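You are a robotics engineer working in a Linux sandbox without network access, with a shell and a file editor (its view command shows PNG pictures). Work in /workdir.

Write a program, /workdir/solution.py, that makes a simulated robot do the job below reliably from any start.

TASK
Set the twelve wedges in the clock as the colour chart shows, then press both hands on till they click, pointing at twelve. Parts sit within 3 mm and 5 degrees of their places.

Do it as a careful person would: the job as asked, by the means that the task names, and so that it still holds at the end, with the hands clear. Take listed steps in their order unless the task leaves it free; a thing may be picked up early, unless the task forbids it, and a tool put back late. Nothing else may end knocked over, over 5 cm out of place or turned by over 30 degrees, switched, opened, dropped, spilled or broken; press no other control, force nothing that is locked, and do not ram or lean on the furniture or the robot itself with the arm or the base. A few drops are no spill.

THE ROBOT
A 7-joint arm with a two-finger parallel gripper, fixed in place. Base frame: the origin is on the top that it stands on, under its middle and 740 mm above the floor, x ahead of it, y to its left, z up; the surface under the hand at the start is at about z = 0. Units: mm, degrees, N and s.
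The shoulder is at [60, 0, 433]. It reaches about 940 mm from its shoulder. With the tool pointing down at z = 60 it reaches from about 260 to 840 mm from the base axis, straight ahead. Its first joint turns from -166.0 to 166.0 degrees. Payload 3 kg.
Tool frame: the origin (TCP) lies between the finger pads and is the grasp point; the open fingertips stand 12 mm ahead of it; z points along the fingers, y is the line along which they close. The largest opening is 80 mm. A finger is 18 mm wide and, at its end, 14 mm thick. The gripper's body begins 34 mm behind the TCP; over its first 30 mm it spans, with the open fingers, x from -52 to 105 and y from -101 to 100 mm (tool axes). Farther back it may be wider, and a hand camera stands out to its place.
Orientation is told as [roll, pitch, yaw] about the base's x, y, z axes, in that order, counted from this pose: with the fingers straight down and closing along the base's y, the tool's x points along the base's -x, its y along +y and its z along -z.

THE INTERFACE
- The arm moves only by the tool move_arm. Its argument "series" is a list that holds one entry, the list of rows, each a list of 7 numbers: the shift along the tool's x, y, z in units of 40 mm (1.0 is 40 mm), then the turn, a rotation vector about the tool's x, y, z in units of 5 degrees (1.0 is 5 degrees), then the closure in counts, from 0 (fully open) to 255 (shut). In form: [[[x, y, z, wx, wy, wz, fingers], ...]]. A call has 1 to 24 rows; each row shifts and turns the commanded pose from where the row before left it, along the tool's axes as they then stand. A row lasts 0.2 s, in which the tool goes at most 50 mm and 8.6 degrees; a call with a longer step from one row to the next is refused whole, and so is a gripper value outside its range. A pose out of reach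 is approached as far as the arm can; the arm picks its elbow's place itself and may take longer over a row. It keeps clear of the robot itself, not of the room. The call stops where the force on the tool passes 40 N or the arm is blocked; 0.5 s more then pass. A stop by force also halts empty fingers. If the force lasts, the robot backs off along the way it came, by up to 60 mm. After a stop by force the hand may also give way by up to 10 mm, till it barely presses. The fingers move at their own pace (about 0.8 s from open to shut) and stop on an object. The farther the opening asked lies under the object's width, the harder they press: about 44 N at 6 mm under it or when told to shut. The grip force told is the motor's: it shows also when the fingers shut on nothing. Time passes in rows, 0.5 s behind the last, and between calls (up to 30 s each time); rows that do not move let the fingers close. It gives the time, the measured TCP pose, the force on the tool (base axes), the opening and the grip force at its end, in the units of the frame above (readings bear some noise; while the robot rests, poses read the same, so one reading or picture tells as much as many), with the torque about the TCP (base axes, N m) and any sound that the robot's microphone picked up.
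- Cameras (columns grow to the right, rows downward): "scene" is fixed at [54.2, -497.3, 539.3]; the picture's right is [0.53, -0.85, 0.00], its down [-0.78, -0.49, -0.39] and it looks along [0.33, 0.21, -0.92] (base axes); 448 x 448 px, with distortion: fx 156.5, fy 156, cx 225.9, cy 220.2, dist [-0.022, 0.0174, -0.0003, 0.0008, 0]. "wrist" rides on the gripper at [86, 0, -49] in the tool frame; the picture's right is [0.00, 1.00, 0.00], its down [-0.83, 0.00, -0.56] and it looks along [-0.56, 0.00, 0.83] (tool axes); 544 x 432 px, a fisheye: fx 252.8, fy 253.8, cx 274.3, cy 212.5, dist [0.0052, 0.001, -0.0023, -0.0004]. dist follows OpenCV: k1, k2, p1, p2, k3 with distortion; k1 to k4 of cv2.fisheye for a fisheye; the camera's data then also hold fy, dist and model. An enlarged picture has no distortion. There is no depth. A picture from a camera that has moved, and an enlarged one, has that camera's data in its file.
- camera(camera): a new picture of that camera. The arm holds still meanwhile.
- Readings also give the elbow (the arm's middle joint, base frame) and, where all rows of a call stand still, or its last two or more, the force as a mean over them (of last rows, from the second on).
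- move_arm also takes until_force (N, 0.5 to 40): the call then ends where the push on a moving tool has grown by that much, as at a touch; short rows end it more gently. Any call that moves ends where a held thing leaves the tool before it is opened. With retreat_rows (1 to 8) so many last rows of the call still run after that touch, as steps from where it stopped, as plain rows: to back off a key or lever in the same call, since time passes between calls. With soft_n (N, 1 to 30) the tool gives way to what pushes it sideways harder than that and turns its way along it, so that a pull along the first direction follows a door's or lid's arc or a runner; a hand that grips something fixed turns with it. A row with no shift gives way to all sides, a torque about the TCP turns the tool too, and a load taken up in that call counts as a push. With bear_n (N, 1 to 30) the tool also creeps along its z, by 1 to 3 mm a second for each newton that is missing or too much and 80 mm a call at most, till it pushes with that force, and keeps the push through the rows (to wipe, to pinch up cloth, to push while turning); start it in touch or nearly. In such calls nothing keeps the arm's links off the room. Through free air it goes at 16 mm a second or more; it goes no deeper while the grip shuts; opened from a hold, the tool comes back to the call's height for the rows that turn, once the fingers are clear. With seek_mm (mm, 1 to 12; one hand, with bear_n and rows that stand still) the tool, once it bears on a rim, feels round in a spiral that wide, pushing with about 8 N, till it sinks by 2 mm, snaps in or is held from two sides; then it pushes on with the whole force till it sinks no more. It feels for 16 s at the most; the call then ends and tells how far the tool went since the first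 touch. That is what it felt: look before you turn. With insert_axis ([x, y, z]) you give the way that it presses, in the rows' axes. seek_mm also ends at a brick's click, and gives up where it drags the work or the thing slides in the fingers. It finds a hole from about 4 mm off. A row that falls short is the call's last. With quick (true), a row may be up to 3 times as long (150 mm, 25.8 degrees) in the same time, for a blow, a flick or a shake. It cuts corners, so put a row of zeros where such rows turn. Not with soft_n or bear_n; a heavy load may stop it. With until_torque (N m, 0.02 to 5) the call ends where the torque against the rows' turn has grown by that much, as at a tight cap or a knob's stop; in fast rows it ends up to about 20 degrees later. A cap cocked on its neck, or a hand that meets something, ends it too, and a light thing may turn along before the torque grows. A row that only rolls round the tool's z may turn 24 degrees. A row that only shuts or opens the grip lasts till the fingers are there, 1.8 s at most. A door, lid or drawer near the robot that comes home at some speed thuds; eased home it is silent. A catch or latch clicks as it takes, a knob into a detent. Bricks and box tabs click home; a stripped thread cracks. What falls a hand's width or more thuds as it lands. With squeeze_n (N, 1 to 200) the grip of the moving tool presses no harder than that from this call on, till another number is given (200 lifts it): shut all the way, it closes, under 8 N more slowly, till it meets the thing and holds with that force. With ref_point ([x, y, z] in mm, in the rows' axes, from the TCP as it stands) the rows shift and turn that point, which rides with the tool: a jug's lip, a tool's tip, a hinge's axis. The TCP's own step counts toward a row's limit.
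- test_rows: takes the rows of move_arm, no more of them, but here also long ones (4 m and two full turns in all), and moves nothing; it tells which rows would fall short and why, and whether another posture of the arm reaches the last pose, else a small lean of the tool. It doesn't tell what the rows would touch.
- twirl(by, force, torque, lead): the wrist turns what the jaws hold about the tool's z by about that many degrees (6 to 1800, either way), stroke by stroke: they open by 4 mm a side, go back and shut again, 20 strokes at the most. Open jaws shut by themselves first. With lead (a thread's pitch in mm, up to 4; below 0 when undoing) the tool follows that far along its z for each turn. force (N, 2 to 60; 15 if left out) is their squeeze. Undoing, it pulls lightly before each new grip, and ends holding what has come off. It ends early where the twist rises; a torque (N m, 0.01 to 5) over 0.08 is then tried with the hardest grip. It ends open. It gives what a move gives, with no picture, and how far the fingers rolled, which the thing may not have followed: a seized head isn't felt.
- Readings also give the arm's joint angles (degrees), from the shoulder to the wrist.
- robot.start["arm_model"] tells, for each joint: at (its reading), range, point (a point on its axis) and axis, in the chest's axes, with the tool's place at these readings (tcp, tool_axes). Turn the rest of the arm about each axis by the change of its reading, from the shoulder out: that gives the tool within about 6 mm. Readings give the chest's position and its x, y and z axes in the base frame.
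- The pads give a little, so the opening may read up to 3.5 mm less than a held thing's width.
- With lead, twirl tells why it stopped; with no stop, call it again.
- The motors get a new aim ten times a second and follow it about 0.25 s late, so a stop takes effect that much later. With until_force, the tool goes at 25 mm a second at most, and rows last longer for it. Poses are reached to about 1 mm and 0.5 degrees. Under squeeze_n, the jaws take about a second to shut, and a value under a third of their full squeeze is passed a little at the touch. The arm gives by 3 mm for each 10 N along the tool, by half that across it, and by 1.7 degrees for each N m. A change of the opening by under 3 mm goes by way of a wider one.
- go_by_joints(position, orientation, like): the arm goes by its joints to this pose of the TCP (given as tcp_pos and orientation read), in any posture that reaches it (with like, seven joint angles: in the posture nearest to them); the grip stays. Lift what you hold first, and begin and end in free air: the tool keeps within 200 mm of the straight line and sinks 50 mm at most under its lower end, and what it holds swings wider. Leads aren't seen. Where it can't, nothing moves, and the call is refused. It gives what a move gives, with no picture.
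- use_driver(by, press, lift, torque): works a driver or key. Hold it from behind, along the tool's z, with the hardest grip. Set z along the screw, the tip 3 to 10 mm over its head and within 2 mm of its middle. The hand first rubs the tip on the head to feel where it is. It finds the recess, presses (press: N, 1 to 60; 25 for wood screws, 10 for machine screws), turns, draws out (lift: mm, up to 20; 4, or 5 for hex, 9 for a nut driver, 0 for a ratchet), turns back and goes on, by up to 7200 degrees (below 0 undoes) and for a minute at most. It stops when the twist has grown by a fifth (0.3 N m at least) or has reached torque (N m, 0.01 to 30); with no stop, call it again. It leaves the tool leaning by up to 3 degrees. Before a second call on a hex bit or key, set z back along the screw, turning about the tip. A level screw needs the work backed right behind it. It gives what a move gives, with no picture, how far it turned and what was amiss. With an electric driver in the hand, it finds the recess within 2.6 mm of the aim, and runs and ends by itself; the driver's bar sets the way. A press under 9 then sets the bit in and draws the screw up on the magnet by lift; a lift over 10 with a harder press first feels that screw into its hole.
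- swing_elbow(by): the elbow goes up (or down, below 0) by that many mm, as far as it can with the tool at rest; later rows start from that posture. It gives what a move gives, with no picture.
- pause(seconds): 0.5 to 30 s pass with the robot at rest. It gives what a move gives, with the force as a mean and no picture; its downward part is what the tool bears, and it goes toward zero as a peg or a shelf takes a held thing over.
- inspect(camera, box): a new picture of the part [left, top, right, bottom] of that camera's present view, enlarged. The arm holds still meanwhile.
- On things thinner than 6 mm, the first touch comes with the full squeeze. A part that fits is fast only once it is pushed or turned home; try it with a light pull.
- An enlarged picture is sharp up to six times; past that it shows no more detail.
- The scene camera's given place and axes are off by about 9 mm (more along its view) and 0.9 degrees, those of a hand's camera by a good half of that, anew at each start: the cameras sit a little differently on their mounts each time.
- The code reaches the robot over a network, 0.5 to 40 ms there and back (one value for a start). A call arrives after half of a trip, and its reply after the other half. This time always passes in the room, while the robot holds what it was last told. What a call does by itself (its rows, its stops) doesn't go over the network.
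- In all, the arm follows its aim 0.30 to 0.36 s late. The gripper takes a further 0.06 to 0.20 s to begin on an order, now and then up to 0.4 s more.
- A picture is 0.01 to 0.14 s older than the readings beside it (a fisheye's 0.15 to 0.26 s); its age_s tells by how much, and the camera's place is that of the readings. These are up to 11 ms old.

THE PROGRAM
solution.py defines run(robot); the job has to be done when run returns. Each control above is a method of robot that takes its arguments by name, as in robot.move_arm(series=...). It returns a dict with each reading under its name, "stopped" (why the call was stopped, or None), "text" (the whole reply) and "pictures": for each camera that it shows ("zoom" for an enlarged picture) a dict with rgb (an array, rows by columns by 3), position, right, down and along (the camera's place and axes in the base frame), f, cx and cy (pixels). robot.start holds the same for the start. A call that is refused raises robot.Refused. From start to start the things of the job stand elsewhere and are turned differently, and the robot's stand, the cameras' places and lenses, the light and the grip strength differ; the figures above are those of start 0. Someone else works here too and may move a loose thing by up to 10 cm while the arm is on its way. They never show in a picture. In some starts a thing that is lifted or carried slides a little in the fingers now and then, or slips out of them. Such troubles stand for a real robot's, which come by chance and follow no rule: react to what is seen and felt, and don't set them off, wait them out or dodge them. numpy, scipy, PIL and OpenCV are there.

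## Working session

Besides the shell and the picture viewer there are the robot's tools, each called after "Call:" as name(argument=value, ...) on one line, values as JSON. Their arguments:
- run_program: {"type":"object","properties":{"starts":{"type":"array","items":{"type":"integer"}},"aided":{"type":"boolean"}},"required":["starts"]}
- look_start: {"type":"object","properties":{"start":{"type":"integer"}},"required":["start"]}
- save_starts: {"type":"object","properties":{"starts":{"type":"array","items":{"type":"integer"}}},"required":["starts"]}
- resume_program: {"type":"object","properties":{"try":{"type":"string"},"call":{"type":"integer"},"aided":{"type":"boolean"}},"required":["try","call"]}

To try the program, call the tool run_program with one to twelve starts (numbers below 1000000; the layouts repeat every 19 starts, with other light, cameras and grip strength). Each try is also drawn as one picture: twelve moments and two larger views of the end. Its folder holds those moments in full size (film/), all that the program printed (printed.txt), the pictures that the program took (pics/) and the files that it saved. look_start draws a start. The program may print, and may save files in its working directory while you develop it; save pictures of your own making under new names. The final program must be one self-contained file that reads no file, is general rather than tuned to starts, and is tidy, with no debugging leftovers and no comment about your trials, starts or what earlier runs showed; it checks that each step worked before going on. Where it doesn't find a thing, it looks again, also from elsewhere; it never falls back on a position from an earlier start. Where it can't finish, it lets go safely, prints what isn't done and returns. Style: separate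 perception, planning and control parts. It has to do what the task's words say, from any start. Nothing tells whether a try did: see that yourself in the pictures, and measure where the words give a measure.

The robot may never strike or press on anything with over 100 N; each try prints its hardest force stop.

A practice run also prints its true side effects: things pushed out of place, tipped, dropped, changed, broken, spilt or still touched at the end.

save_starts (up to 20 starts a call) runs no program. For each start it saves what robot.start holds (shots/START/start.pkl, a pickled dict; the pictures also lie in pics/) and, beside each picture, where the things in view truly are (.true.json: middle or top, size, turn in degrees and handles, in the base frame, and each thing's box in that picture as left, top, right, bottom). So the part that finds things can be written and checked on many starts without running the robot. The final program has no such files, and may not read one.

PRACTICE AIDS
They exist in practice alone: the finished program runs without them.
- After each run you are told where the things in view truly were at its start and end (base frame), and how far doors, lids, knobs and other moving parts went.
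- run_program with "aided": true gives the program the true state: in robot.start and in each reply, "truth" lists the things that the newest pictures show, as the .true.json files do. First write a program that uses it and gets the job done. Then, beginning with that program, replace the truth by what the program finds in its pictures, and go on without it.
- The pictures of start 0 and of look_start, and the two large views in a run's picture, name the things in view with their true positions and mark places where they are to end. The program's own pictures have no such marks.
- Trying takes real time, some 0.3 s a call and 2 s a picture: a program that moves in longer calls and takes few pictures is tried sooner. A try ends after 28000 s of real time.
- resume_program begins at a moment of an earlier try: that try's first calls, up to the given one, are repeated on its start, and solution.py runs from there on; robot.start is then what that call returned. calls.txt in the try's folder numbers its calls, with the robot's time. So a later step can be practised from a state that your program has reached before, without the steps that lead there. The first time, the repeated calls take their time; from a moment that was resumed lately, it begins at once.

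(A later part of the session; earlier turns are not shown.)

```bash
cd /workdir && sed -n 1,430p src/30_planning.py
```

```text
# ======================================================================================
# Planning
# ======================================================================================

class Kinematics:
    """The arm's joints, from the model that the robot gives. Works on many postures at once."""

    def __init__(self, start):
        model, chest = start["arm_model"], np.array(start["chest position"])
        self.rest, self.limits = np.array(model["at"]), np.array(model["range"])
        self.points, self.axes = np.array(model["point"]) + chest, unit(np.array(model["axis"]))
        self.tool = frame(Rotation.from_matrix(np.transpose(model["tool_axes"])).as_matrix(), model["tcp"] + chest)
        self.shoulder = self.points[0]

    def forward(self, postures):
        """The tool's poses, and each joint's point and axis."""
        chain, points, axes = np.tile(np.eye(4), (len(postures), 1, 1)), [], []
        for point, axis, angles in zip(self.points, self.axes, (postures - self.rest).T):
            points.append(chain[:, :3, :3] @ point + chain[:, :3, 3])
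            axes.append(chain[:, :3, :3] @ axis)
            joint = np.tile(np.eye(4), (len(postures), 1, 1))
            joint[:, :3, :3] = Rotation.from_rotvec(angles[:, None] * axis, degrees=True).as_matrix()
            joint[:, :3, 3] = point - joint[:, :3, :3] @ point
            chain = chain @ joint
        return chain @ self.tool, np.stack(points, axis=1), np.stack(axes, axis=1)

    def tool_at(self, posture):
        return self.forward(posture[None])[0][0]

    def reach(self, tools):
        """Postures with the elbow up that reach the poses, close to the base with the wrist turned over; else NaN."""
        tools = np.asarray(tools)
        wrists = tools[:, :3, 3] - 200 * tools[:, :3, 2] - self.shoulder
        bearing = np.degrees(np.arctan2(wrists[:, 1], wrists[:, 0]))
        heading = np.degrees(np.arctan2(-tools[:, 1, 0] - tools[:, 0, 1], tools[:, 1, 1] - tools[:, 0, 0]))
        postures, wanted = np.full((len(tools), 7), np.nan), np.full(len(tools), True)
        for seed in ([0.0, 10, 0, 125, 0, 45, 0], [0.0, 20, 0, 160, 130, 15, 0], [0.0, 20, 0, 160, -130, 15, 0]):
            seeds = np.tile(seed, (len(tools), 1))
            seeds[:, 0], seeds[:, 6] = bearing, (bearing - heading - seed[4] + 225) % 360 - 225
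            if wanted.any():
                postures[wanted] = self.solve(tools[wanted], seeds[wanted])
            wanted = np.isnan(postures[:, 0]) & (np.linalg.norm(wrists[:, :2], axis=1) < 300)
        return postures

    def solve(self, tools, seeds):
        """The postures next to the seeds that reach the poses; rows of NaN where none does."""
        tools, postures = np.asarray(tools), np.array(seeds, float)
        freedom, busy = np.array([1, 1, 0.15, 1, 0.6, 1, 1]), np.arange(len(tools))
        for _ in range(60):
            reached, points, axes = self.forward(postures[busy])
            turns = Rotation.from_matrix(tools[busy, :3, :3] @ reached[:, :3, :3].transpose(0, 2, 1)).as_rotvec()
            errors = np.c_[tools[busy, :3, 3] - reached[:, :3, 3], 300 * turns]
            slopes = np.concatenate([np.cross(axes, reached[:, None, :3, 3] - points), 300 * axes], axis=2)
            slopes *= freedom[:, None]
            pulls = np.linalg.solve(slopes.transpose(0, 2, 1) @ slopes + 100 * np.eye(6), errors[..., None])
            steps = np.degrees(freedom * (slopes @ pulls)[..., 0])
            steps *= np.minimum(1, 15 / (np.abs(steps).max(axis=1, keepdims=True) + 1e-9))
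            postures[busy] = np.clip(postures[busy] + steps, self.limits[:, 0] + 3, self.limits[:, 1] - 3)
            busy = busy[np.linalg.norm(errors, axis=1) > 0.5]
            if not len(busy):
                break
        postures[busy] = np.nan
        return postures

    def strain(self, postures):
        """A cost for postures near a joint's end, with a straight wrist or elbow, or with a twisted arm."""
        room = np.minimum(postures - self.limits[:, 0], self.limits[:, 1] - postures)
        return (np.maximum(12 - room, 0).sum(axis=1) + 0.8 * np.maximum(15 - np.abs(postures[:, 5]), 0)
                + 0.6 * np.maximum(50 - postures[:, 3], 0) + 0.05 * np.abs(postures[:, [2, 4]]).sum(axis=1))


@lru_cache(maxsize=None)
def body_skin():
    return np.concatenate([solid.skin(5.0) for solid in GRIPPER_BODY])


@lru_cache(maxsize=None)
def finger_skin():
    return np.concatenate([solid.skin(2.5) for solid in finger_solids(1.0)])


@lru_cache(maxsize=None)
def part_skin(shape):
    return np.concatenate([solid.skin(4.0) for solid in shape.solids])


class Cloud:
    """Points on something that rides with the tool, gathered in small balls for quick tests."""
    BALL = 26.0

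    def __init__(self, points, caution=0.0):
        self.points, self.caution = points, caution
        cells, owner = np.unique(np.floor(points / 30), axis=0, return_inverse=True)
        self.middles, self.owner = (cells + 0.5) * 30, owner.ravel()


@lru_cache(maxsize=None)
def gripper_clouds(gap):
    fingers = finger_skin().copy()
    fingers[:, 1] += np.sign(fingers[:, 1]) * (gap - 1) / 2
    return body_cloud(), Cloud(fingers)


@lru_cache(maxsize=None)
def body_cloud():
    return Cloud(body_skin(), caution=2.0)


def hand_clouds(gap, shape=None, in_hand=None):
    """The gripper at that opening, with the part that it holds."""
    held = () if shape is None else (Cloud(apply(in_hand, part_skin(shape))),)
    return gripper_clouds(round(gap)) + held


class Obstacles:
    """Solids, each already grown by the margin to be kept from it."""

    def __init__(self, solids):
        self.solids = solids
        self.planes = np.concatenate([solid.planes for solid in solids])
        self.firsts = np.cumsum([0] + [len(solid.planes) for solid in solids[:-1]])

    def distances(self, points):
        return np.maximum.reduceat(self.planes[:, :3] @ points.T + self.planes[:, 3:], self.firsts, axis=0)

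    def clearance(self, clouds, tools, enough=10.0, too_little=0.0):
        """The least room left round the clouds at any of the tool's poses, exact between the two bounds."""
        for tool, cloud in itertools.product(tools, clouds):
            near = self.distances(apply(tool, cloud.middles)) < enough + cloud.caution + cloud.BALL
            for index in np.flatnonzero(near.any(axis=1)):
                points = apply(tool, cloud.points[near[index][cloud.owner]])
                enough = min(enough, self.solids[index].distance(points).min() - cloud.caution)
            if enough < too_little:
                break
        return enough


@dataclass
class Scene:
    """All that is known of the room."""
    table: np.ndarray = None
    chart: np.ndarray = None
    dial: np.ndarray = None
    boards: list = field(default_factory=list)
    clutter: list = field(default_factory=list)
    loose: list = field(default_factory=list)
    fitted: list = field(default_factory=list)
    pressed_on: set = field(default_factory=set)  # the shapes of the hands that have clicked on straight and stayed on

    def seat(self, part):
        if part.shape is WEDGE:
            return self.dial @ pocket_seat(part.hour)
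        return self.dial @ frame(origin=(NUT_TOP if part.shape is HOUR_HAND else SLEEVE_TOP) * Z)

    def move_dial(self, dial):
        self.dial = dial
        for part in self.fitted:
            part.pose = dial @ part.on_dial

    def misfit(self, part):
        """How far (mm) and by how many degrees the part is from its seat."""
        error = inverse(self.seat(part)) @ upright_form(part.shape, part.pose)
        return np.linalg.norm(error[:3, 3]), np.linalg.norm(rotation_vector(error[:3, :3]))

    def forget(self, part):
        self.loose = [other for other in self.loose if other is not part]
        self.fitted = [other for other in self.fitted if other is not part]

    def enter(self, part):
        """Files a part whose pose has just been measured as fitted or as loose."""
        self.forget(part)
        distance, degrees = self.misfit(part)
        if (part.hour or part.shape in self.pressed_on) and distance < 2.5 and degrees < 4.5:
            part.on_dial = inverse(self.dial) @ part.pose
            self.fitted.append(part)
        else:
            self.loose.append(part)

    def is_on_dial(self, part):
        return np.linalg.norm(part.middle[:2] - self.dial[:2, 3]) < DIAL_RADIUS - 10 and part.middle[2] > POCKET_FLOOR

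    def large_solids(self):
        return self.chart_solids() + self.clutter

    def chart_solids(self):
        return [] if self.chart is None else [CHART_BODY.placed(self.chart)]

    def dial_solids(self, without=None):
        """The dial with its post, unless the part that is left out is a hand that covers the post."""
        if self.dial is None:
            return []
        post = DIAL_POST.placed(self.dial)
        is_covered = without in self.loose and post.distance(without.middle[None])[0] < 0
        return [DIAL_BODY.placed(self.dial)] + ([] if is_covered else [post])

    def part_solids(self, without=None):
        return [solid for part in self.loose + self.fitted if part is not without for solid in part.solids]

    def screens_for(self, part):
        """What may hide the part from the camera."""
        return self.large_solids() + self.part_solids(without=part) + [DIAL_BODY.placed(self.dial).grown(-0.8)]

    def tall_solids(self):
        """What the arm's links could meet. Any far edge of the table may be a wall, with things hung on it higher up."""
        solids = [POLE.grown(60), Solid([], np.array([[0, 0, 1, -1.5]]))] + [solid.grown(10) for solid in self.chart_solids()]
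        for edge in [] if self.table is None else Solid.prism(self.table, -1, 1).planes:
            if edge[3] < -480:
                solids += [Solid([], -edge[None]).grown(8), Solid([], np.array([-edge, [0, 0, -1, 305]])).grown(35)]
        return solids

    def obstacles(self, without=None, berth=32):
        """What the hand could meet. Save in straight moves, the robot itself keeps a wide berth round its column."""
        solids = self.tall_solids() + self.clutter + [PLATE.grown(3), PEDESTAL.grown(3), COLUMN.grown(berth)]
        solids += [solid.grown(1) for solid in self.boards + self.dial_solids(without) + self.part_solids(without)]
        return Obstacles(solids)

    def floor_at(self, point):
        on_board = any(board.distance(np.array([[*point[:2], 0]]))[0] < 0 for board in self.boards)
        return BOARD_HEIGHT if on_board else 0.0


@dataclass
class Grip:
    """Where the tool is in a part's frame, how wide the part is there, how poor a hold it is and how squarely it holds.

    The tool may come `askew` to the part, which then squares up as the fingers shut.
    """
    tool: np.ndarray
    width: float
    cost: float
    skew: float
    askew: np.ndarray = field(default_factory=frame)

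    def tool_on(self, part):
        return part.pose @ self.tool @ self.askew

    def eased(self, shape, amounts):
        """This grip, moved along the tool's x and z and turned about its three axes, each by a share of what is safe."""
        x, z, *turns = amounts * ([5, 1.5, 15, 8, 10] if shape is WEDGE else [5, 1.5, 18, 8, 12])
        pivot = frame(origin=apply(inverse(self.tool), shape.middle))
        square = pivot @ frame(turn(Y, turns[1]), (x, 0, z)) @ inverse(pivot)
        askew = pivot @ frame(turn(X, turns[0]) @ turn(Z, turns[2])) @ inverse(pivot)
        skew = max(self.skew, np.hypot(turns[0], turns[2]) / 3)
        return Grip(self.tool @ square, self.width, self.cost + 10 * amounts @ amounts, skew, askew)


def grips_about(middle, closing, width, cost, skew, setbacks):
    """Grips that close along one axis, come from every side of it, and stop their tips short of the middle."""
    start = Z if abs(closing[2]) < 0.5 else Y
    for side, angle, setback in itertools.product((1, -1), np.arange(0, 360, 7.5), setbacks):
        ahead = turn(closing, angle) @ start
        axes = np.c_[np.cross(side * closing, ahead), side * closing, ahead]
        yield Grip(frame(axes, middle - (FINGERTIP + setback) * ahead), width, cost + 1.5 * (setback - setbacks[0]), skew)


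def hub_grips(shape):
    """Grips that have a good length of a hand's hub between the pads and shut without brushing its blade."""
    blade = shape.solids[1].skin(2.0)
    sweep = Obstacles([Solid(np.r_[shut.corners, wide.corners])
                       for shut, wide in zip(finger_solids(2 * HUB_RADIUS), finger_solids(2 * HUB_RADIUS + 20))])
    axis = np.outer(np.arange(0.5, HUB_HEIGHT), Z)
    for angle, higher in itertools.product(range(-75, 91, 15), (0, 5)):
        cost = 0.1 * abs(angle) + 2 * higher
        for grip in grips_about(shape.middle + higher * Z, turn(Z, angle) @ Y, 2 * HUB_RADIUS, cost, 1.0, (-3.3, -0.5)):
            between_pads = (np.abs(apply(inverse(grip.tool), axis)[:, ::2]) < (9, FINGERTIP)).all(axis=1)
            if between_pads.sum() >= 6 and sweep.distances(apply(inverse(grip.tool), blade)).min() > 2.2:
                yield grip


def post_grips():
    """Grips on the sleeve of the dial's post that keep above its nut."""
    for angle in range(0, 180, 15):
        for grip in grips_about(POST.middle, turn(Z, angle) @ Y, 2 * SLEEVE_RADIUS, 0, 1.0, (-4, -1)):
            if apply(grip.tool, finger_skin())[:, 2].min() > NUT_TOP + 0.9:
                yield grip


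@lru_cache(maxsize=None)
def grips_for(shape):
    """A hand is held by its hub; a wedge by its ends, else by its top and bottom or by its slanting sides."""
    if shape is POST:
        return list(post_grips())
    if shape is not WEDGE:
        return list(hub_grips(shape))
    grips = list(grips_about(shape.middle, X, WEDGE_LENGTH, 0, 0.15, (-1, 1, 3, 5)))
    for along in (0, -7, 7):
        for grip in grips_about(along * X, Y, 0, 30 + 0.5 * abs(along), 2.0, (-1, 1, 3, 5)):
            pad = apply(grip.tool, [(x, 0, z) for x in (-9, 9) for z in np.linspace(-12, 12, 25)])
            farthest = pad[np.abs(pad[:, 2]) < WEDGE_HEIGHT / 2, 0].max(initial=along)
            grip.width = np.interp(farthest, WEDGE_FACE[:2, 0], (WEDGE_NARROW, WEDGE_WIDE))
            grips.append(grip)
    return grips + list(grips_about(shape.middle, Z, WEDGE_HEIGHT, 20, 0.15, (-3, 0, 4, 8)))


def pose_in_fingers(part, grip, tool):
    """Where a part ends up when the fingers shut on it: they centre and square it along their closing line."""
    planned = inverse(grip.tool)
    pivot = frame(origin=apply(planned, part.shape.middle))
    error = twist_of(inverse(pivot) @ inverse(tool) @ part.pose @ grip.tool @ pivot)
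    return pivot @ nudge(error * [1, 0, 1, 0, 1, 0]) @ inverse(pivot) @ planned


def settled_on(shape, pose):
    """How a part that is let go in that pose comes to lie."""
    flat = levelled(shape, pose)[0]
    return shifted(flat, (apply(pose, shape.corners)[:, 2].min() - apply(flat, shape.corners)[:, 2].min()) * Z)


def lean_of(tool):
    """How far the tool leans from pointing straight down."""
    return angle_between(tool[:3, 2], -Z)


def line_of(tool, offset, spacing=10.0):
    count = int(np.linalg.norm(offset) / spacing) + 2
    return [shifted(tool, share * offset) for share in np.linspace(0, 1, count)]


@dataclass
class Pick:
    """The hand comes from `before` to `tool` with that opening, shuts, and takes the part away by `lift`."""
    grip: Grip
    tool: np.ndarray
    before: np.ndarray
    opening: float
    lift: np.ndarray
    cost: float


@dataclass
class Put:
    """The hand comes down from `above` to `tool`, lets go with that opening and goes back up."""
    tool: np.ndarray
    above: np.ndarray
    opening: float
    cost: float


@dataclass
class Drag:
    """The open hand comes from `before` to `tool`, a fingertip just over a part, presses and draws it along by `shift`."""
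    tool: np.ndarray
    before: np.ndarray
    shift: np.ndarray


@dataclass
class Haul:
    """The hand takes the dial by its post, slides it along by `shift` and lets go."""
    pick: Pick
    shift: np.ndarray


@dataclass
class Step:
    """A part to move, and whether it goes to its seat or is only shifted to a freer spot."""
    part: Part
    move: Pick | Drag | Haul
    to_seat: bool
    cost: float
    for_sake_of: Part = None


class Planner:
    """Finds views, grips and paths that the arm can reach without touching anything."""
    APPROACH, LIFT, HOVER, SKIM = 55.0, 65.0, 40.0, 5.0
    EASY = 28.0  # the cost up to which a grip counts as a plain one

    def __init__(self, kinematics, scene, can_reach):
        self.kinematics, self.scene, self.can_reach = kinematics, scene, can_reach
        self.failures, self.bare_seatings, self.hemmed_in = [], {}, set()

    def postures(self, tools):
        """For each pose a posture whose links keep clear of the room (else NaN), and its cost."""
        postures = self.kinematics.reach(tools)
        postures[self.link_clearance(np.nan_to_num(postures)) < 0] = np.nan
        return postures, np.nan_to_num(self.kinematics.strain(postures), nan=np.inf)

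    def link_clearance(self, postures):
        joints = self.kinematics.forward(postures)[1]
        links = np.stack([joints[:, a] + share * (joints[:, b] - joints[:, a])
                          for a, b in ((3, 4), (5, 6)) for share in np.linspace(0, 1, 5)], axis=1)
        distances = Obstacles(self.scene.tall_solids()).distances(links.reshape(-1, 3))
        return distances.min(axis=0).reshape(len(postures), -1).min(axis=1) - 62

    def follows(self, first, *later):
        """Whether the arm gets from the first pose, unless that has failed twice, to the later ones without a jump."""
        start = self.postures([first])[0]
        if np.isnan(start).any() or sum(is_near(first, failure, 9, 5) for failure in self.failures) >= 2:
            return False
        ends = self.kinematics.solve(later, np.repeat(start, len(later), axis=0))
        return bool(np.abs(ends - start).max() < 50 and self.link_clearance(ends).min() > 0)

    def is_allowed(self, *tools):
        """Close by its stand the robot has the last word on where its hand may go."""
        return all(Obstacles(STAND).clearance(hand_clouds(WIDEST_GAP), [tool], 25) >= 25 or self.can_reach(tool) for tool in tools)

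    # ---- Views

    def views_of(self, target, distance, wishes, clouds, earlier=()):
        """For each wish (bearing from the robot's side, slant), a pose that shows the target from a new side."""
        bearing = np.degrees(np.arctan2(target[1], target[0] - self.kinematics.shoulder[0]))
        options = np.array(list(itertools.product(range(-165, 181, 15), (0, 12, 24, 34, 46), (1, 1.25, 1.6))))
        tools = []
        for heading, slant, farther in options:
            axes = turn(Z, bearing + heading) @ turn(Y, 34 - slant) @ DOWN
            tools.append(frame(axes, target - axes @ (LENS + LENS_AXIS * distance * farther)))
        strain = self.postures(tools)[1]
        rays = np.array([tool[:3, :3] @ LENS_AXIS for tool in tools])
        obstacles, chosen, used = self.scene.obstacles(), [], list(earlier)
        for heading, slant in wishes:
            wanted = turn(Z, bearing + heading) @ turn(Y, -slant) @ -Z
            costs = (strain + np.degrees(np.arccos(np.clip(rays @ wanted, -1, 1))) + 35 * (options[:, 2] - 1)
                     + 0.05 * np.abs(options[:, 0] - heading))
            for ray in used:
                costs = costs + 2 * np.maximum(32 - np.degrees(np.arccos(np.clip(rays @ ray, -1, 1))), 0)
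            for index in np.argsort(costs)[:np.isfinite(costs).sum()]:
                if self.sees(tools[index], target) and obstacles.clearance(clouds, [tools[index]], 30) > 25:
                    chosen.append(tools[index])
                    used.append(rays[index])
                    break
        return chosen

    def sees(self, tool, target):
        near = target + at_height(circle(22, 6), 8)
        return not any(solid.hides(apply(tool, LENS), near).any() for solid in STAND + self.scene.chart_solids())

    # ---- Grips
```

```bash
cd /workdir && sed -n 430,860p src/30_planning.py
```

```text
    def pick_with(self, part, grip):
        """The way to take the part with that grip, or None."""
        tool = grip.tool_on(part)
        back, others = -self.APPROACH * tool[:3, 2], self.scene.obstacles(without=part, berth=8)
        if others.clearance(hand_clouds(grip.width), [tool], 1) < 0:
            return None
        itself = Obstacles(part.solids)
        for slack in (10, 7, 4.5, 3):
            clouds = hand_clouds(grip.width + 2 * slack)
            room = min(others.clearance(clouds, line_of(tool, back), 4), itself.clearance(clouds, line_of(tool, back), 4))
            if room >= 0:
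                break
        else:
            return None
        clouds, around = hand_clouds(grip.width, part.shape, inverse(tool) @ part.pose), self.scene.obstacles(without=part)
        for lift in (self.LIFT * Z, self.LIFT * unit(unit(back) + Z), self.LIFT * unit(back + 10 * Z)):
            if (others.clearance(clouds, line_of(shifted(tool, 0.15 * lift), 0.85 * lift), 1) >= 0
                    and around.clearance(clouds, [shifted(tool, back), shifted(tool, lift)], 1) >= 0
                    and self.follows(shifted(tool, back), tool, shifted(tool, lift))):
                return Pick(grip, tool, shifted(tool, back), grip.width + 2 * slack, lift, 10 - slack + 4 - room)
        return None

    def eased_grips(self, part, grips):
        """The grips that miss by the least, each eased to where it has the most room."""
        others, itself = self.scene.obstacles(without=part, berth=8), Obstacles(part.solids)

        def room(grip):
            tool, clouds = grip.tool_on(part), hand_clouds(grip.width + 9)
            way = line_of(tool, -self.APPROACH * tool[:3, 2], 28)
            rooms = [others.clearance(clouds, way, 4, -30), itself.clearance(clouds, way, 3, -30) + 1]
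            if part.shape is not WEDGE:
                rooms.append(Obstacles(part.solids[1:]).clearance(hand_clouds(grip.width), [tool], 4, -30))
            return min(rooms)

        def best_ease(grip):
            def cost(angles):
                return 0.3 * np.sum(np.sin(angles) ** 2) - room(grip.eased(part.shape, np.sin(angles)))
            options = {"initial_simplex": 0.7 * np.eye(6, 5), "maxfev": 120}
            return grip.eased(part.shape, np.sin(minimize(cost, np.zeros(5), method="Nelder-Mead", options=options).x))

        distinct = []
        for grip in sorted(grips, key=lambda grip: -room(grip)):
            if len(distinct) < 8 and not any(is_near(grip.tool, other.tool, 99, 14) for other in distinct):
                distinct.append(grip)
        return [best_ease(grip) for grip in distinct]

    def put_at(self, part, goal, in_hand, width, leeway=0.0):
        """The way to set the held part down at the goal and let go, or None. The margins may shrink by `leeway`."""
        tool, others = goal @ inverse(in_hand), self.scene.obstacles(without=part)
        way = line_of(tool, self.HOVER * Z)
        lying = [solid.grown(0.5) for other in self.scene.loose if other is not part for solid in other.solids]
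        if (others.clearance(hand_clouds(width), way, 1, -leeway) < -leeway
                or lying and Obstacles(lying).clearance(hand_clouds(width, part.shape, in_hand)[2:], way, 1) < 0):
            return None
        for slack in (4.5, 3, 2):
            least = -0.3 - leeway * (slack < 3)
            room = others.clearance(hand_clouds(width + 2 * slack), way, 3, least)
            if room >= least:
                cost = 2 * (4.5 - slack) + 5 * (3 - room)
                return Put(tool, way[-1], width + 2 * slack, cost) if self.follows(way[-1], tool) else None
        return None

    def cheapest(self, part, options, to_seat, tries=250):
        """The best step that can be made of the (cost, grip, goal) options, or None."""
        if not options:
            return None
        picks = self.postures([grip.tool_on(part) for _, grip, _ in options])
        puts = self.postures([goal @ grip.tool for _, grip, goal in options])
        costs = np.array([cost for cost, _, _ in options]) + picks[1] + puts[1]
        costs += np.nan_to_num(0.02 * np.abs(picks[0] - puts[0]).max(axis=1))
        best, known = None, {}
        for index in np.argsort(costs)[:np.isfinite(costs).sum()]:
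            _, grip, goal = options[index]
            if best and (costs[index] >= best.cost or tries < 0):
                break
            if id(grip) not in known:
                known[id(grip)] = self.pick_with(part, grip)
            pick = known[id(grip)]
            put = pick and self.put_at(part, goal, inverse(grip.tool), grip.width)
            tries -= 1 if best else 0
            cost = costs[index] + pick.cost + put.cost if put else np.inf
            if cost < (best.cost if best else np.inf) and self.is_allowed(pick.tool, put.tool):
                best = Step(part, pick, to_seat, cost)
        return best

    def usable_grips(self, part):
        return [grip for grip in grips_for(part.shape)
                if lean_of(part.pose @ grip.tool) < 68 and abs((part.pose @ grip.tool)[2, 1]) < 0.7]

    def seatings(self, part, grips):
        """The (cost, grip, goal) options to bring the part to its seat with these grips."""
        options = []
        for grip, symmetry in itertools.product(grips, part.shape.symmetries):
            goal = self.scene.seat(part) @ symmetry
            lean = lean_of(goal @ grip.tool)
            if lean < 55 and abs((goal @ grip.tool)[2, 1]) < 0.1:
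                options.append((grip.cost + 0.4 * lean, grip, goal))
        return options

    def plan_fitting(self, part):
        """The step that takes the part straight from where it lies to its seat, or None."""
        options = [(cost + 0.1 * lean_of(part.pose @ grip.tool), grip, goal)
                   for cost, grip, goal in self.seatings(part, self.usable_grips(part))]
        return self.cheapest(part, options, to_seat=True)

    def plainest_seating(self, part):
        """The cost of the plainest grip with which the part can be seated, however it is picked, and the way to do it."""
        for cost, grip, goal in sorted(self.seatings(part, grips_for(part.shape)), key=lambda option: option[0]):
            put = self.put_at(part, goal, inverse(grip.tool), grip.width)
            if put:
                return cost, put
        return np.inf, None

    def without_parts(self):
        return Planner(self.kinematics, replace(self.scene, loose=[], fitted=[]), self.can_reach)

    def bare_seating(self, part):
        """The same with no other part about."""
        key = part.name, *(self.scene.seat(part)[:2, 3] // 10)
        if key not in self.bare_seatings:
            self.bare_seatings[key] = self.without_parts().plainest_seating(part)
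        return self.bare_seatings[key]

    def free_spots(self, part, near, count):
        """Level places, well clear of everything and within easy reach."""
        scene = self.scene
        grid = at_height(np.stack(np.meshgrid(np.arange(-100, 700, 20), np.arange(-700, 700, 20)), axis=-1), 10).reshape(-1, 3)
        things = scene.dial_solids() + scene.part_solids(without=part) + scene.clutter
        things += [solid.grown(70) for solid in scene.chart_solids() + [PLATE.placed(frame(origin=-70 * Z))]]
        room = np.minimum(Obstacles(things).distances(grid).min(axis=0), -Solid.prism(scene.table, -999, 999).distance(grid) - 80)
        for board in scene.boards:
            room[np.abs(Solid.prism(board.corners[:, :2], -999, 999).distance(grid)) < 38] = 0
        reach = np.linalg.norm(grid - self.kinematics.shoulder * [1, 1, 0], axis=1)
        costs = (3 * np.maximum(85 - room, 0) + 0.1 * np.linalg.norm(grid - near, axis=1)
                 + 0.5 * np.maximum(np.abs(reach - 440) - 100, 0) + np.where(room < 45, np.inf, 0))
        spots = []
        while len(spots) < count and np.isfinite(costs.min()):
            spot = grid[costs.argmin()]
            spots.append(np.r_[spot[:2], scene.floor_at(spot)])
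            costs[np.linalg.norm(grid - spot, axis=1) < 150] = np.inf
        return spots

    def restings(self, part, in_hand, spots):
        """(cost, pose) for ways to lay the held part on the spots, the nearer to flat the better."""
        ways = []
        for lean in np.arange(-60, 61, 7.5):
            axes = turn(Y, lean) @ DOWN @ in_hand[:3, :3]
            tilt = angle_between(upright_form(part.shape, frame(axes))[:3, 2], Z)
            ways.append((0.2 * abs(lean) + (tilt if tilt < (40 if part.shape is WEDGE else 30) else 50 + 0.5 * abs(tilt - 90)), axes))
        found = []
        for (cost, axes), (rank, spot) in itertools.product(sorted(ways, key=lambda way: way[0])[:7], enumerate(spots)):
            bearing = np.degrees(np.arctan2(spot[1], spot[0]))
            height = -(part.shape.corners @ axes[2]).min()
            found += [(cost + 5 * rank, frame(turn(Z, bearing + heading) @ axes, spot + height * Z)) for heading in (0, 90, -90, 150)]
        return found

    def plan_shifting(self, part):
        """The step that takes the part to a free spot and lays it as flat as can be, or None."""
        grips = self.usable_grips(part)
        strain = self.postures([grip.tool_on(part) for grip in grips])[1] if grips else []
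        grips = [grip for grip, cost in zip(grips, strain) if cost < np.inf]
        return self.shifting_with(part, grips) or self.shifting_with(part, self.eased_grips(part, grips))

    def shifting_with(self, part, grips):
        spots, chosen = self.free_spots(part, part.middle, 2), {}
        for grip in sorted(grips, key=lambda grip: grip.cost):
            if grip.tool[:3, :3].tobytes() not in chosen and self.pick_with(part, grip):
                chosen[grip.tool[:3, :3].tobytes()] = grip
        options = [(grip.cost + 0.2 * lean_of(grip.tool_on(part)) + cost, grip, goal)
                   for grip in chosen.values() for cost, goal in self.restings(part, inverse(grip.tool), spots)]
        return self.cheapest(part, sorted(options, key=lambda option: option[0])[:1500], to_seat=False, tries=20)

    def plan_laying(self, part, in_hand, width, near):
        """The way to lay the held part on a free spot, if possible so that it can go to its seat from there; or None."""
        options = self.restings(part, in_hand, self.free_spots(part, near, 3))
        strain = self.postures([goal @ inverse(in_hand) for _, goal in options])[1] if options else []
        ranked = sorted((cost + s, index) for index, ((cost, _), s) in enumerate(zip(options, strain)) if s < np.inf)
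        puts = []
        for _, index in ranked:
            goal = options[index][1]
            put = self.put_at(part, goal, in_hand, width)
            if put and self.plan_fitting(replace(part, pose=settled_on(part.shape, goal))):
                return put
            puts += [put] if put else []
            if len(puts) == 5:
                break
        return puts[0] if puts else None

    # ---- Dragging a part that the fingers cannot get round

    def lanes(self, part):
        """Level shifts by which the part can slide: first some after which it can be taken, then some that give it more room."""
        scene, body = self.scene, apply(part.pose, part_skin(part.shape))
        body = body[body[:, 2] > body[:, 2].min() + 3]
        low = Obstacles([PEDESTAL] + scene.boards + scene.large_solids() + scene.dial_solids() + scene.part_solids(without=part))
        tall = Obstacles([PLATE.placed(frame(origin=-70 * Z))] + scene.large_solids())
        table = Solid.prism(scene.table, -999, 999)

        def merit(shift):
            middle = (part.middle + shift)[None]
            return (min(tall.distances(middle).min(), -table.distance(middle)[0], 120) + 1.5 * min(low.distances(body + shift).min(), 15)
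                    - max(np.linalg.norm(middle - self.kinematics.shoulder) - 800, 0) - 0.2 * np.linalg.norm(shift))

        def frees(shift):
            moved = replace(part, pose=shifted(part.pose, shift))
            later = replace(scene, loose=[moved if other is part else other for other in scene.loose])
            return Planner(self.kinematics, later, self.can_reach).plan_shifting(moved)

        least, shifts, distinct = min(low.distances(body).min(), 2) - 0.3, [], []
        for heading in at_height(circle(1, 72), 0):
            free = itertools.takewhile(lambda length: low.distances(body + length * heading).min() > least, range(5, 141, 5))
            shifts += [length * heading for length in free if length % 15 == 5 and length > 5]
        for shift in sorted(shifts, key=merit, reverse=True):
            if all(np.linalg.norm(shift - other) > 22 for other in distinct) and merit(shift) > merit(0 * Z) - 35:
                distinct.append(shift)
        yield from itertools.islice(filter(frees, distinct[:30]), 3)
        yield from [shift for shift in distinct if merit(shift) > merit(0 * Z) + 5][:2]

    def drags_along(self, part, shift, others):
        """(cost, pose) for the best ways to hold a fingertip over the part's top and draw it along by that shift."""
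        clouds, body = hand_clouds(WIDEST_GAP), part.solids[0]
        top = body.planes[body.planes[:, 2].argmax()]
        tips = np.array([(x, y, FINGERTIP) for x in (-9, 9) for y in (-WIDEST_GAP / 2 - 14, WIDEST_GAP / 2 + 14)])

        def tool_for(heading, lean, roll, x, y):
            axes, spot = turn(Z, heading) @ turn(Y, lean) @ turn(X, roll) @ DOWN, part.middle + (x, y, 0)
            return frame(axes, spot - (top[:3] @ spot + top[3]) / top[2] * Z - axes @ tips[(tips @ axes[2]).argmin()])

        def cost(numbers):
            """The fingertip is best well inside the top and behind its middle, lest the part tip over."""
            tool, offset = tool_for(*numbers), np.r_[numbers[3:], 0]
            way = line_of(shifted(tool, -Z), shift, 50) + [shifted(tool, -self.APPROACH * tool[:3, 2])]
            inside = -Solid.prism(body.corners[:, :2], -999, 999).distance((part.middle + offset)[None])[0]
            return (-3 * others.clearance(clouds, way, 8, -25) + 0.1 * (abs(numbers[1]) + abs(numbers[2]))
                    + 0.4 * np.linalg.norm(offset + 5 * unit(shift)) + 10 * max(5 - inside, 0) + 5 * max(6 - abs(numbers[2]), 0))

        starts = np.array(list(itertools.product(range(0, 360, 20), range(-60, 61, 12), (-22, -8, 8, 22), [0], [0])), float)
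        costs = self.postures([tool_for(*start) for start in starts])[1]
        costs[costs < np.inf] += [cost(start) for start in starts[costs < np.inf]]
        simplex, found = np.eye(6, 5) * (8, 6, 6, 4, 4), []
        while len(found) < 10 and costs.min() < np.inf:
            start = starts[costs.argmin()]
            found.append(minimize(cost, start, method="Nelder-Mead", options={"initial_simplex": start + simplex, "maxfev": 150}))
            costs[np.abs(starts - start).max(axis=1) < 15] = np.inf
        return [(result.fun, tool_for(*result.x)) for result in sorted(found, key=lambda result: result.fun)]

    def plan_dragging(self, part):
        """The step that draws a part that lies off the dial to a roomier place under a fingertip, or None."""
        if self.scene.is_on_dial(part):
            return None
        around, clouds = self.scene.obstacles(), hand_clouds(WIDEST_GAP)
        for shift, berth in ((shift, berth) for shift in self.lanes(part) for berth in (24, 8)):
            others = self.scene.obstacles(without=part, berth=berth)
            for cost, pressed in self.drags_along(part, shift, others):
                tool, back = shifted(pressed, self.SKIM * Z), -self.APPROACH * pressed[:3, 2]
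                ways = line_of(tool, back) + line_of(pressed, shift) + line_of(shifted(tool, shift), back)
                if (others.clearance(clouds, ways, 1) >= 0 and Obstacles(part.solids).clearance(clouds, line_of(tool, back), 3) > 2
                        and around.clearance(clouds, [shifted(tool, back), shifted(tool, back + shift)], 1) >= 0
                        and self.follows(shifted(tool, back), pressed, shifted(pressed, shift)) and self.is_allowed(pressed)):
                    return Step(part, Drag(tool, shifted(tool, back), shift), False, cost)
        return None

    # ---- Sliding a dial that has been pushed into a corner

    def with_dial_moved(self, shift):
        """A planner for the room with the dial shifted, and the dial's post as a part to take."""
        scene, post = self.scene, Part(POST, shifted(self.scene.dial, shift))
        loose, fitted = ([replace(part, pose=shifted(part.pose, shift * scene.is_on_dial(part))) for part in parts]
                         for parts in (scene.loose, scene.fitted))
        planner = Planner(self.kinematics, replace(scene, dial=post.pose, loose=loose + [post], fitted=fitted), self.can_reach)
        planner.failures = self.failures
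        return planner, post

    def dial_shifts(self):
        """For each length, the level shift that gives the dial the most room and pushes it against nothing."""
        scene, middle = self.scene, self.scene.dial[:3, 3]
        beside = [solid for part in scene.loose if not scene.is_on_dial(part) for solid in part.solids]
        low = Obstacles([PEDESTAL] + scene.boards + scene.large_solids() + beside)
        tall = np.concatenate([solid.skin(20.0) for solid in [PLATE] + scene.chart_solids()])
        rim = middle + np.concatenate([at_height(circle(DIAL_RADIUS, 120), z) for z in (3, 12, 22)])

        def room(shift):
            return min(np.linalg.norm((tall - middle - shift)[:, :2], axis=1).min(), DIAL_RADIUS + 35)

        least, headings, most = np.minimum(low.distances(rim).min(axis=1), 3) - 1, at_height(circle(1, 72), 0), room(0)
        for length in range(10, 101, 10):
            headings = [way for way in headings if (low.distances(rim + length * way).min(axis=1) > least).all()]
            shift = max((length * way for way in headings), key=room, default=0 * Z)
            if room(shift) > most + 2:
                most = room(shift)
                yield shift

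    def plan_hauling(self, wedges):
        """The step that slides the dial a little farther than it takes for these wedges' pockets to be in reach, or None."""
        shifts = list(self.dial_shifts()) if wedges else []
        too_short = itertools.takewhile(
            lambda shift: not all(self.with_dial_moved(shift)[0].bare_seating(wedge)[1] for wedge in wedges), shifts)
        for shift in shifts[:len(list(too_short)) + 2][-1:]:
            (before, post), (after, moved) = self.with_dial_moved(0 * Z), self.with_dial_moved(shift)
            grips = before.usable_grips(post)
            tools = [grip.tool_on(post) for grip in grips]
            costs = self.postures(tools)[1] + [grip.cost + 0.4 * lean_of(tool) for grip, tool in zip(grips, tools)]
            for index in np.argsort(costs)[:np.isfinite(costs).sum()]:
                pick = before.pick_with(post, grips[index])
                if (pick and after.pick_with(moved, pick.grip) and self.follows(pick.tool, shifted(pick.tool, shift))
                        and self.is_allowed(pick.tool)):
                    return Step(post, Haul(pick, shift), False, costs[index], for_sake_of=wedges[0])
        return None

    # ---- The order of the work

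    def urgency(self, part):
        """Cramped seats, and then parts that lie close to the stand, are best dealt with while the dial is empty."""
        cost = self.bare_seating(part)[0]
        by_stand = PLATE.distance(np.array([[*part.middle[:2], 80]]))[0] < 70
        return 100 * (part in self.hemmed_in) + (1 + cost if 6 < cost < np.inf else by_stand)

    def plan_making_way(self, part):
        """The step that shifts the part, or another that is in the way of taking it or of seating it; or None."""
        if self.plainest_seating(part)[1]:
            step = self.plan_shifting(part) or self.plan_dragging(part)
            if step:
                return step
            step = self.without_parts().plan_shifting(part)
            way = step and (step.move.opening, [step.move.tool, step.move.before, shifted(step.move.tool, step.move.lift)])
        else:
            put = self.bare_seating(part)[1]
            way = put and (put.opening, [put.tool, put.above])
        others = self.scene.loose + [other for other in self.scene.fitted if part.shape is WEDGE or other.shape is MINUTE_HAND]
        for other in sorted(others, key=lambda other: other in self.scene.fitted) if way else ():
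            in_the_way = Obstacles(other.solids).clearance(hand_clouds(way[0]), way[1], 4) < 3
            in_the_seat = overlap(other, replace(part, pose=self.scene.seat(part)))
            step = other is not part and (in_the_way or in_the_seat) and self.plan_shifting(other)
            if step:
                self.hemmed_in.add(part)
                return replace(step, for_sake_of=part)
        return None

    def next_step(self, parts):
        """What to do next for these parts, given in their order of preference; or None."""
        wedges = [part for part in parts if part.shape is WEDGE]
        step, awkward = self.plan_hauling([wedge for wedge in wedges if not self.bare_seating(wedge)[1]]), []
        if step:
            return step
        for part in parts:
            step = self.plan_fitting(part)
            if self.urgency(part):
                step = step or self.plan_making_way(part)
            if step and (self.urgency(part) or step.cost < self.EASY):
                return step
            awkward += [step] if step else []
        if awkward:
            return min(awkward, key=lambda step: step.cost)
        step = next(filter(None, (self.plan_making_way(part) for part in parts if not self.urgency(part))), None)
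        return step or self.plan_hauling([wedge for wedge in wedges if self.bare_seating(wedge)[0] > self.EASY])

    # ---- Paths

    def sweep(self, a, b):
        """The postures and tool poses that the arm passes as its joints turn evenly from a to b."""
        ends = self.kinematics.forward(np.array([a, b]))[0]
        count = int(max(np.abs(b - a).max() / 4, np.linalg.norm(ends[1, :3, 3] - ends[0, :3, 3]) / 15)) + 3
        postures = a + np.linspace(0, 1, count)[:, None] * (b - a)
        return postures, self.kinematics.forward(postures)[0]

    def legs(self, a, b):
        """The ends of the legs from a to b, each so straight that the robot has no cause to go another way."""
        places = self.sweep(a, b)[1][:, :3, 3]
        aside = np.linalg.norm(np.cross(places - places[0], unit(places[-1] - places[0])), axis=1)
        if aside.max() < 150 and places[:, 2].min() > min(places[0, 2], places[-1, 2]) - 30:
            return [b]
        return self.legs(a, (a + b) / 2) + self.legs((a + b) / 2, b)

    def swing_is_clear(self, a, b, clouds, obstacles, room):
        """Whether the joints can turn evenly from a to b. Close to the ends, their own room will do."""
        postures, tools = self.sweep(a, b)
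        links = self.link_clearance(postures)
        if links.min() < min(0, links[0], links[-1]):
            return False
        strides = np.linalg.norm(np.diff(tools[:, :3, 3], axis=0), axis=1) + np.abs(b - a).max() / len(tools)
        travelled = np.r_[0, np.cumsum(strides)]
        first, last = (obstacles.clearance(clouds, [tool], room) - 1 for tool in tools[[0, -1]])
        needed = np.minimum(room, np.minimum(first + 0.15 * travelled, last + 0.15 * (travelled[-1] - travelled)))
        return all(obstacles.clearance(clouds, [tool], room) >= need for tool, need in zip(tools[1:-1], needed[1:-1]))

    def path(self, start, tool, clouds):
        """(pose, posture) stations that lead from the start posture to the pose, or None."""
        goal = self.postures([tool])[0][0]
        if np.isnan(goal).any():
            return None
        obstacles, here = self.scene.obstacles(), self.kinematics.tool_at(start)

        def raised(pose, posture, rise, inward):
            toward = unit((self.kinematics.shoulder - pose[:3, 3]) * [1, 1, 0])
            return self.kinematics.solve([shifted(pose, rise * Z + inward * toward)], [posture])[0]

        def tucked(posture):
            return np.array([posture[0] + posture[2] * np.cos(np.radians(posture[1])), -15, 0, 150, 0, 45, posture[6]])

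        steps = ((40, 0), (90, 0), (60, 60), (60, -60), (150, 0), (130, 120))
        routes = [[]] + [[raised(blend(here, tool, 0.5), (start + goal) / 2, *step)] for step in steps]
        for step in steps:
            leave, arrive = raised(here, start, *step), raised(tool, goal, *step)
            routes += [[leave], [arrive], [leave, arrive]]
        for step in steps:
            leave, arrive = raised(here, start, *step), raised(tool, goal, *step)
            across = [tucked(start) + share * (tucked(goal) - tucked(start)) for share in (0, 0.33, 0.67, 1)]
            routes += [[leave, (across[0] + across[3]) / 2, arrive], [leave, *across, arrive], across]
        for route in routes:
            stations = np.array([start, *route, goal])
            if np.isnan(stations).any():
                continue
            legs = list(zip(stations, stations[1:]))
            if (obstacles.clearance(clouds, self.kinematics.forward(stations)[0][1:-1], 12) >= 10
                    and all(self.swing_is_clear(a, b, clouds, obstacles, 15) for a, b in legs)):
                ends = [end for a, b in legs for end in self.legs(a, b)]
                return [(self.kinematics.tool_at(end), end) for end in ends[:-1]] + [(tool, goal)]
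        return None

    def ways_out(self, posture, tool, clouds):
        """Poses a little way off in freer air that the arm reaches in a straight line, the best first."""
        obstacles, inward = self.scene.obstacles(), unit((self.kinematics.shoulder - tool[:3, 3]) * [1, 1, 0])
        ways = [Z, -tool[:3, 2], Z + inward, Z - inward] * bool(tool[2, 3] < 400) + [inward, -inward]
        goals = [shifted(tool, 70 * unit(way)) for way in ways]
        turns = np.abs(self.kinematics.solve(goals, [posture] * len(goals)) - posture).max(axis=1)
        least = min(obstacles.clearance(clouds, [tool], 1, -50), 0) - 1
        goals = [goal for goal, degrees in zip(goals, turns)
                 if degrees < 35 and obstacles.clearance(clouds, line_of(tool, (goal - tool)[:3, 3]), 1, least) >= least]
        return sorted(goals, key=lambda goal: -round(obstacles.clearance(clouds, [goal], 30) / 10))
```

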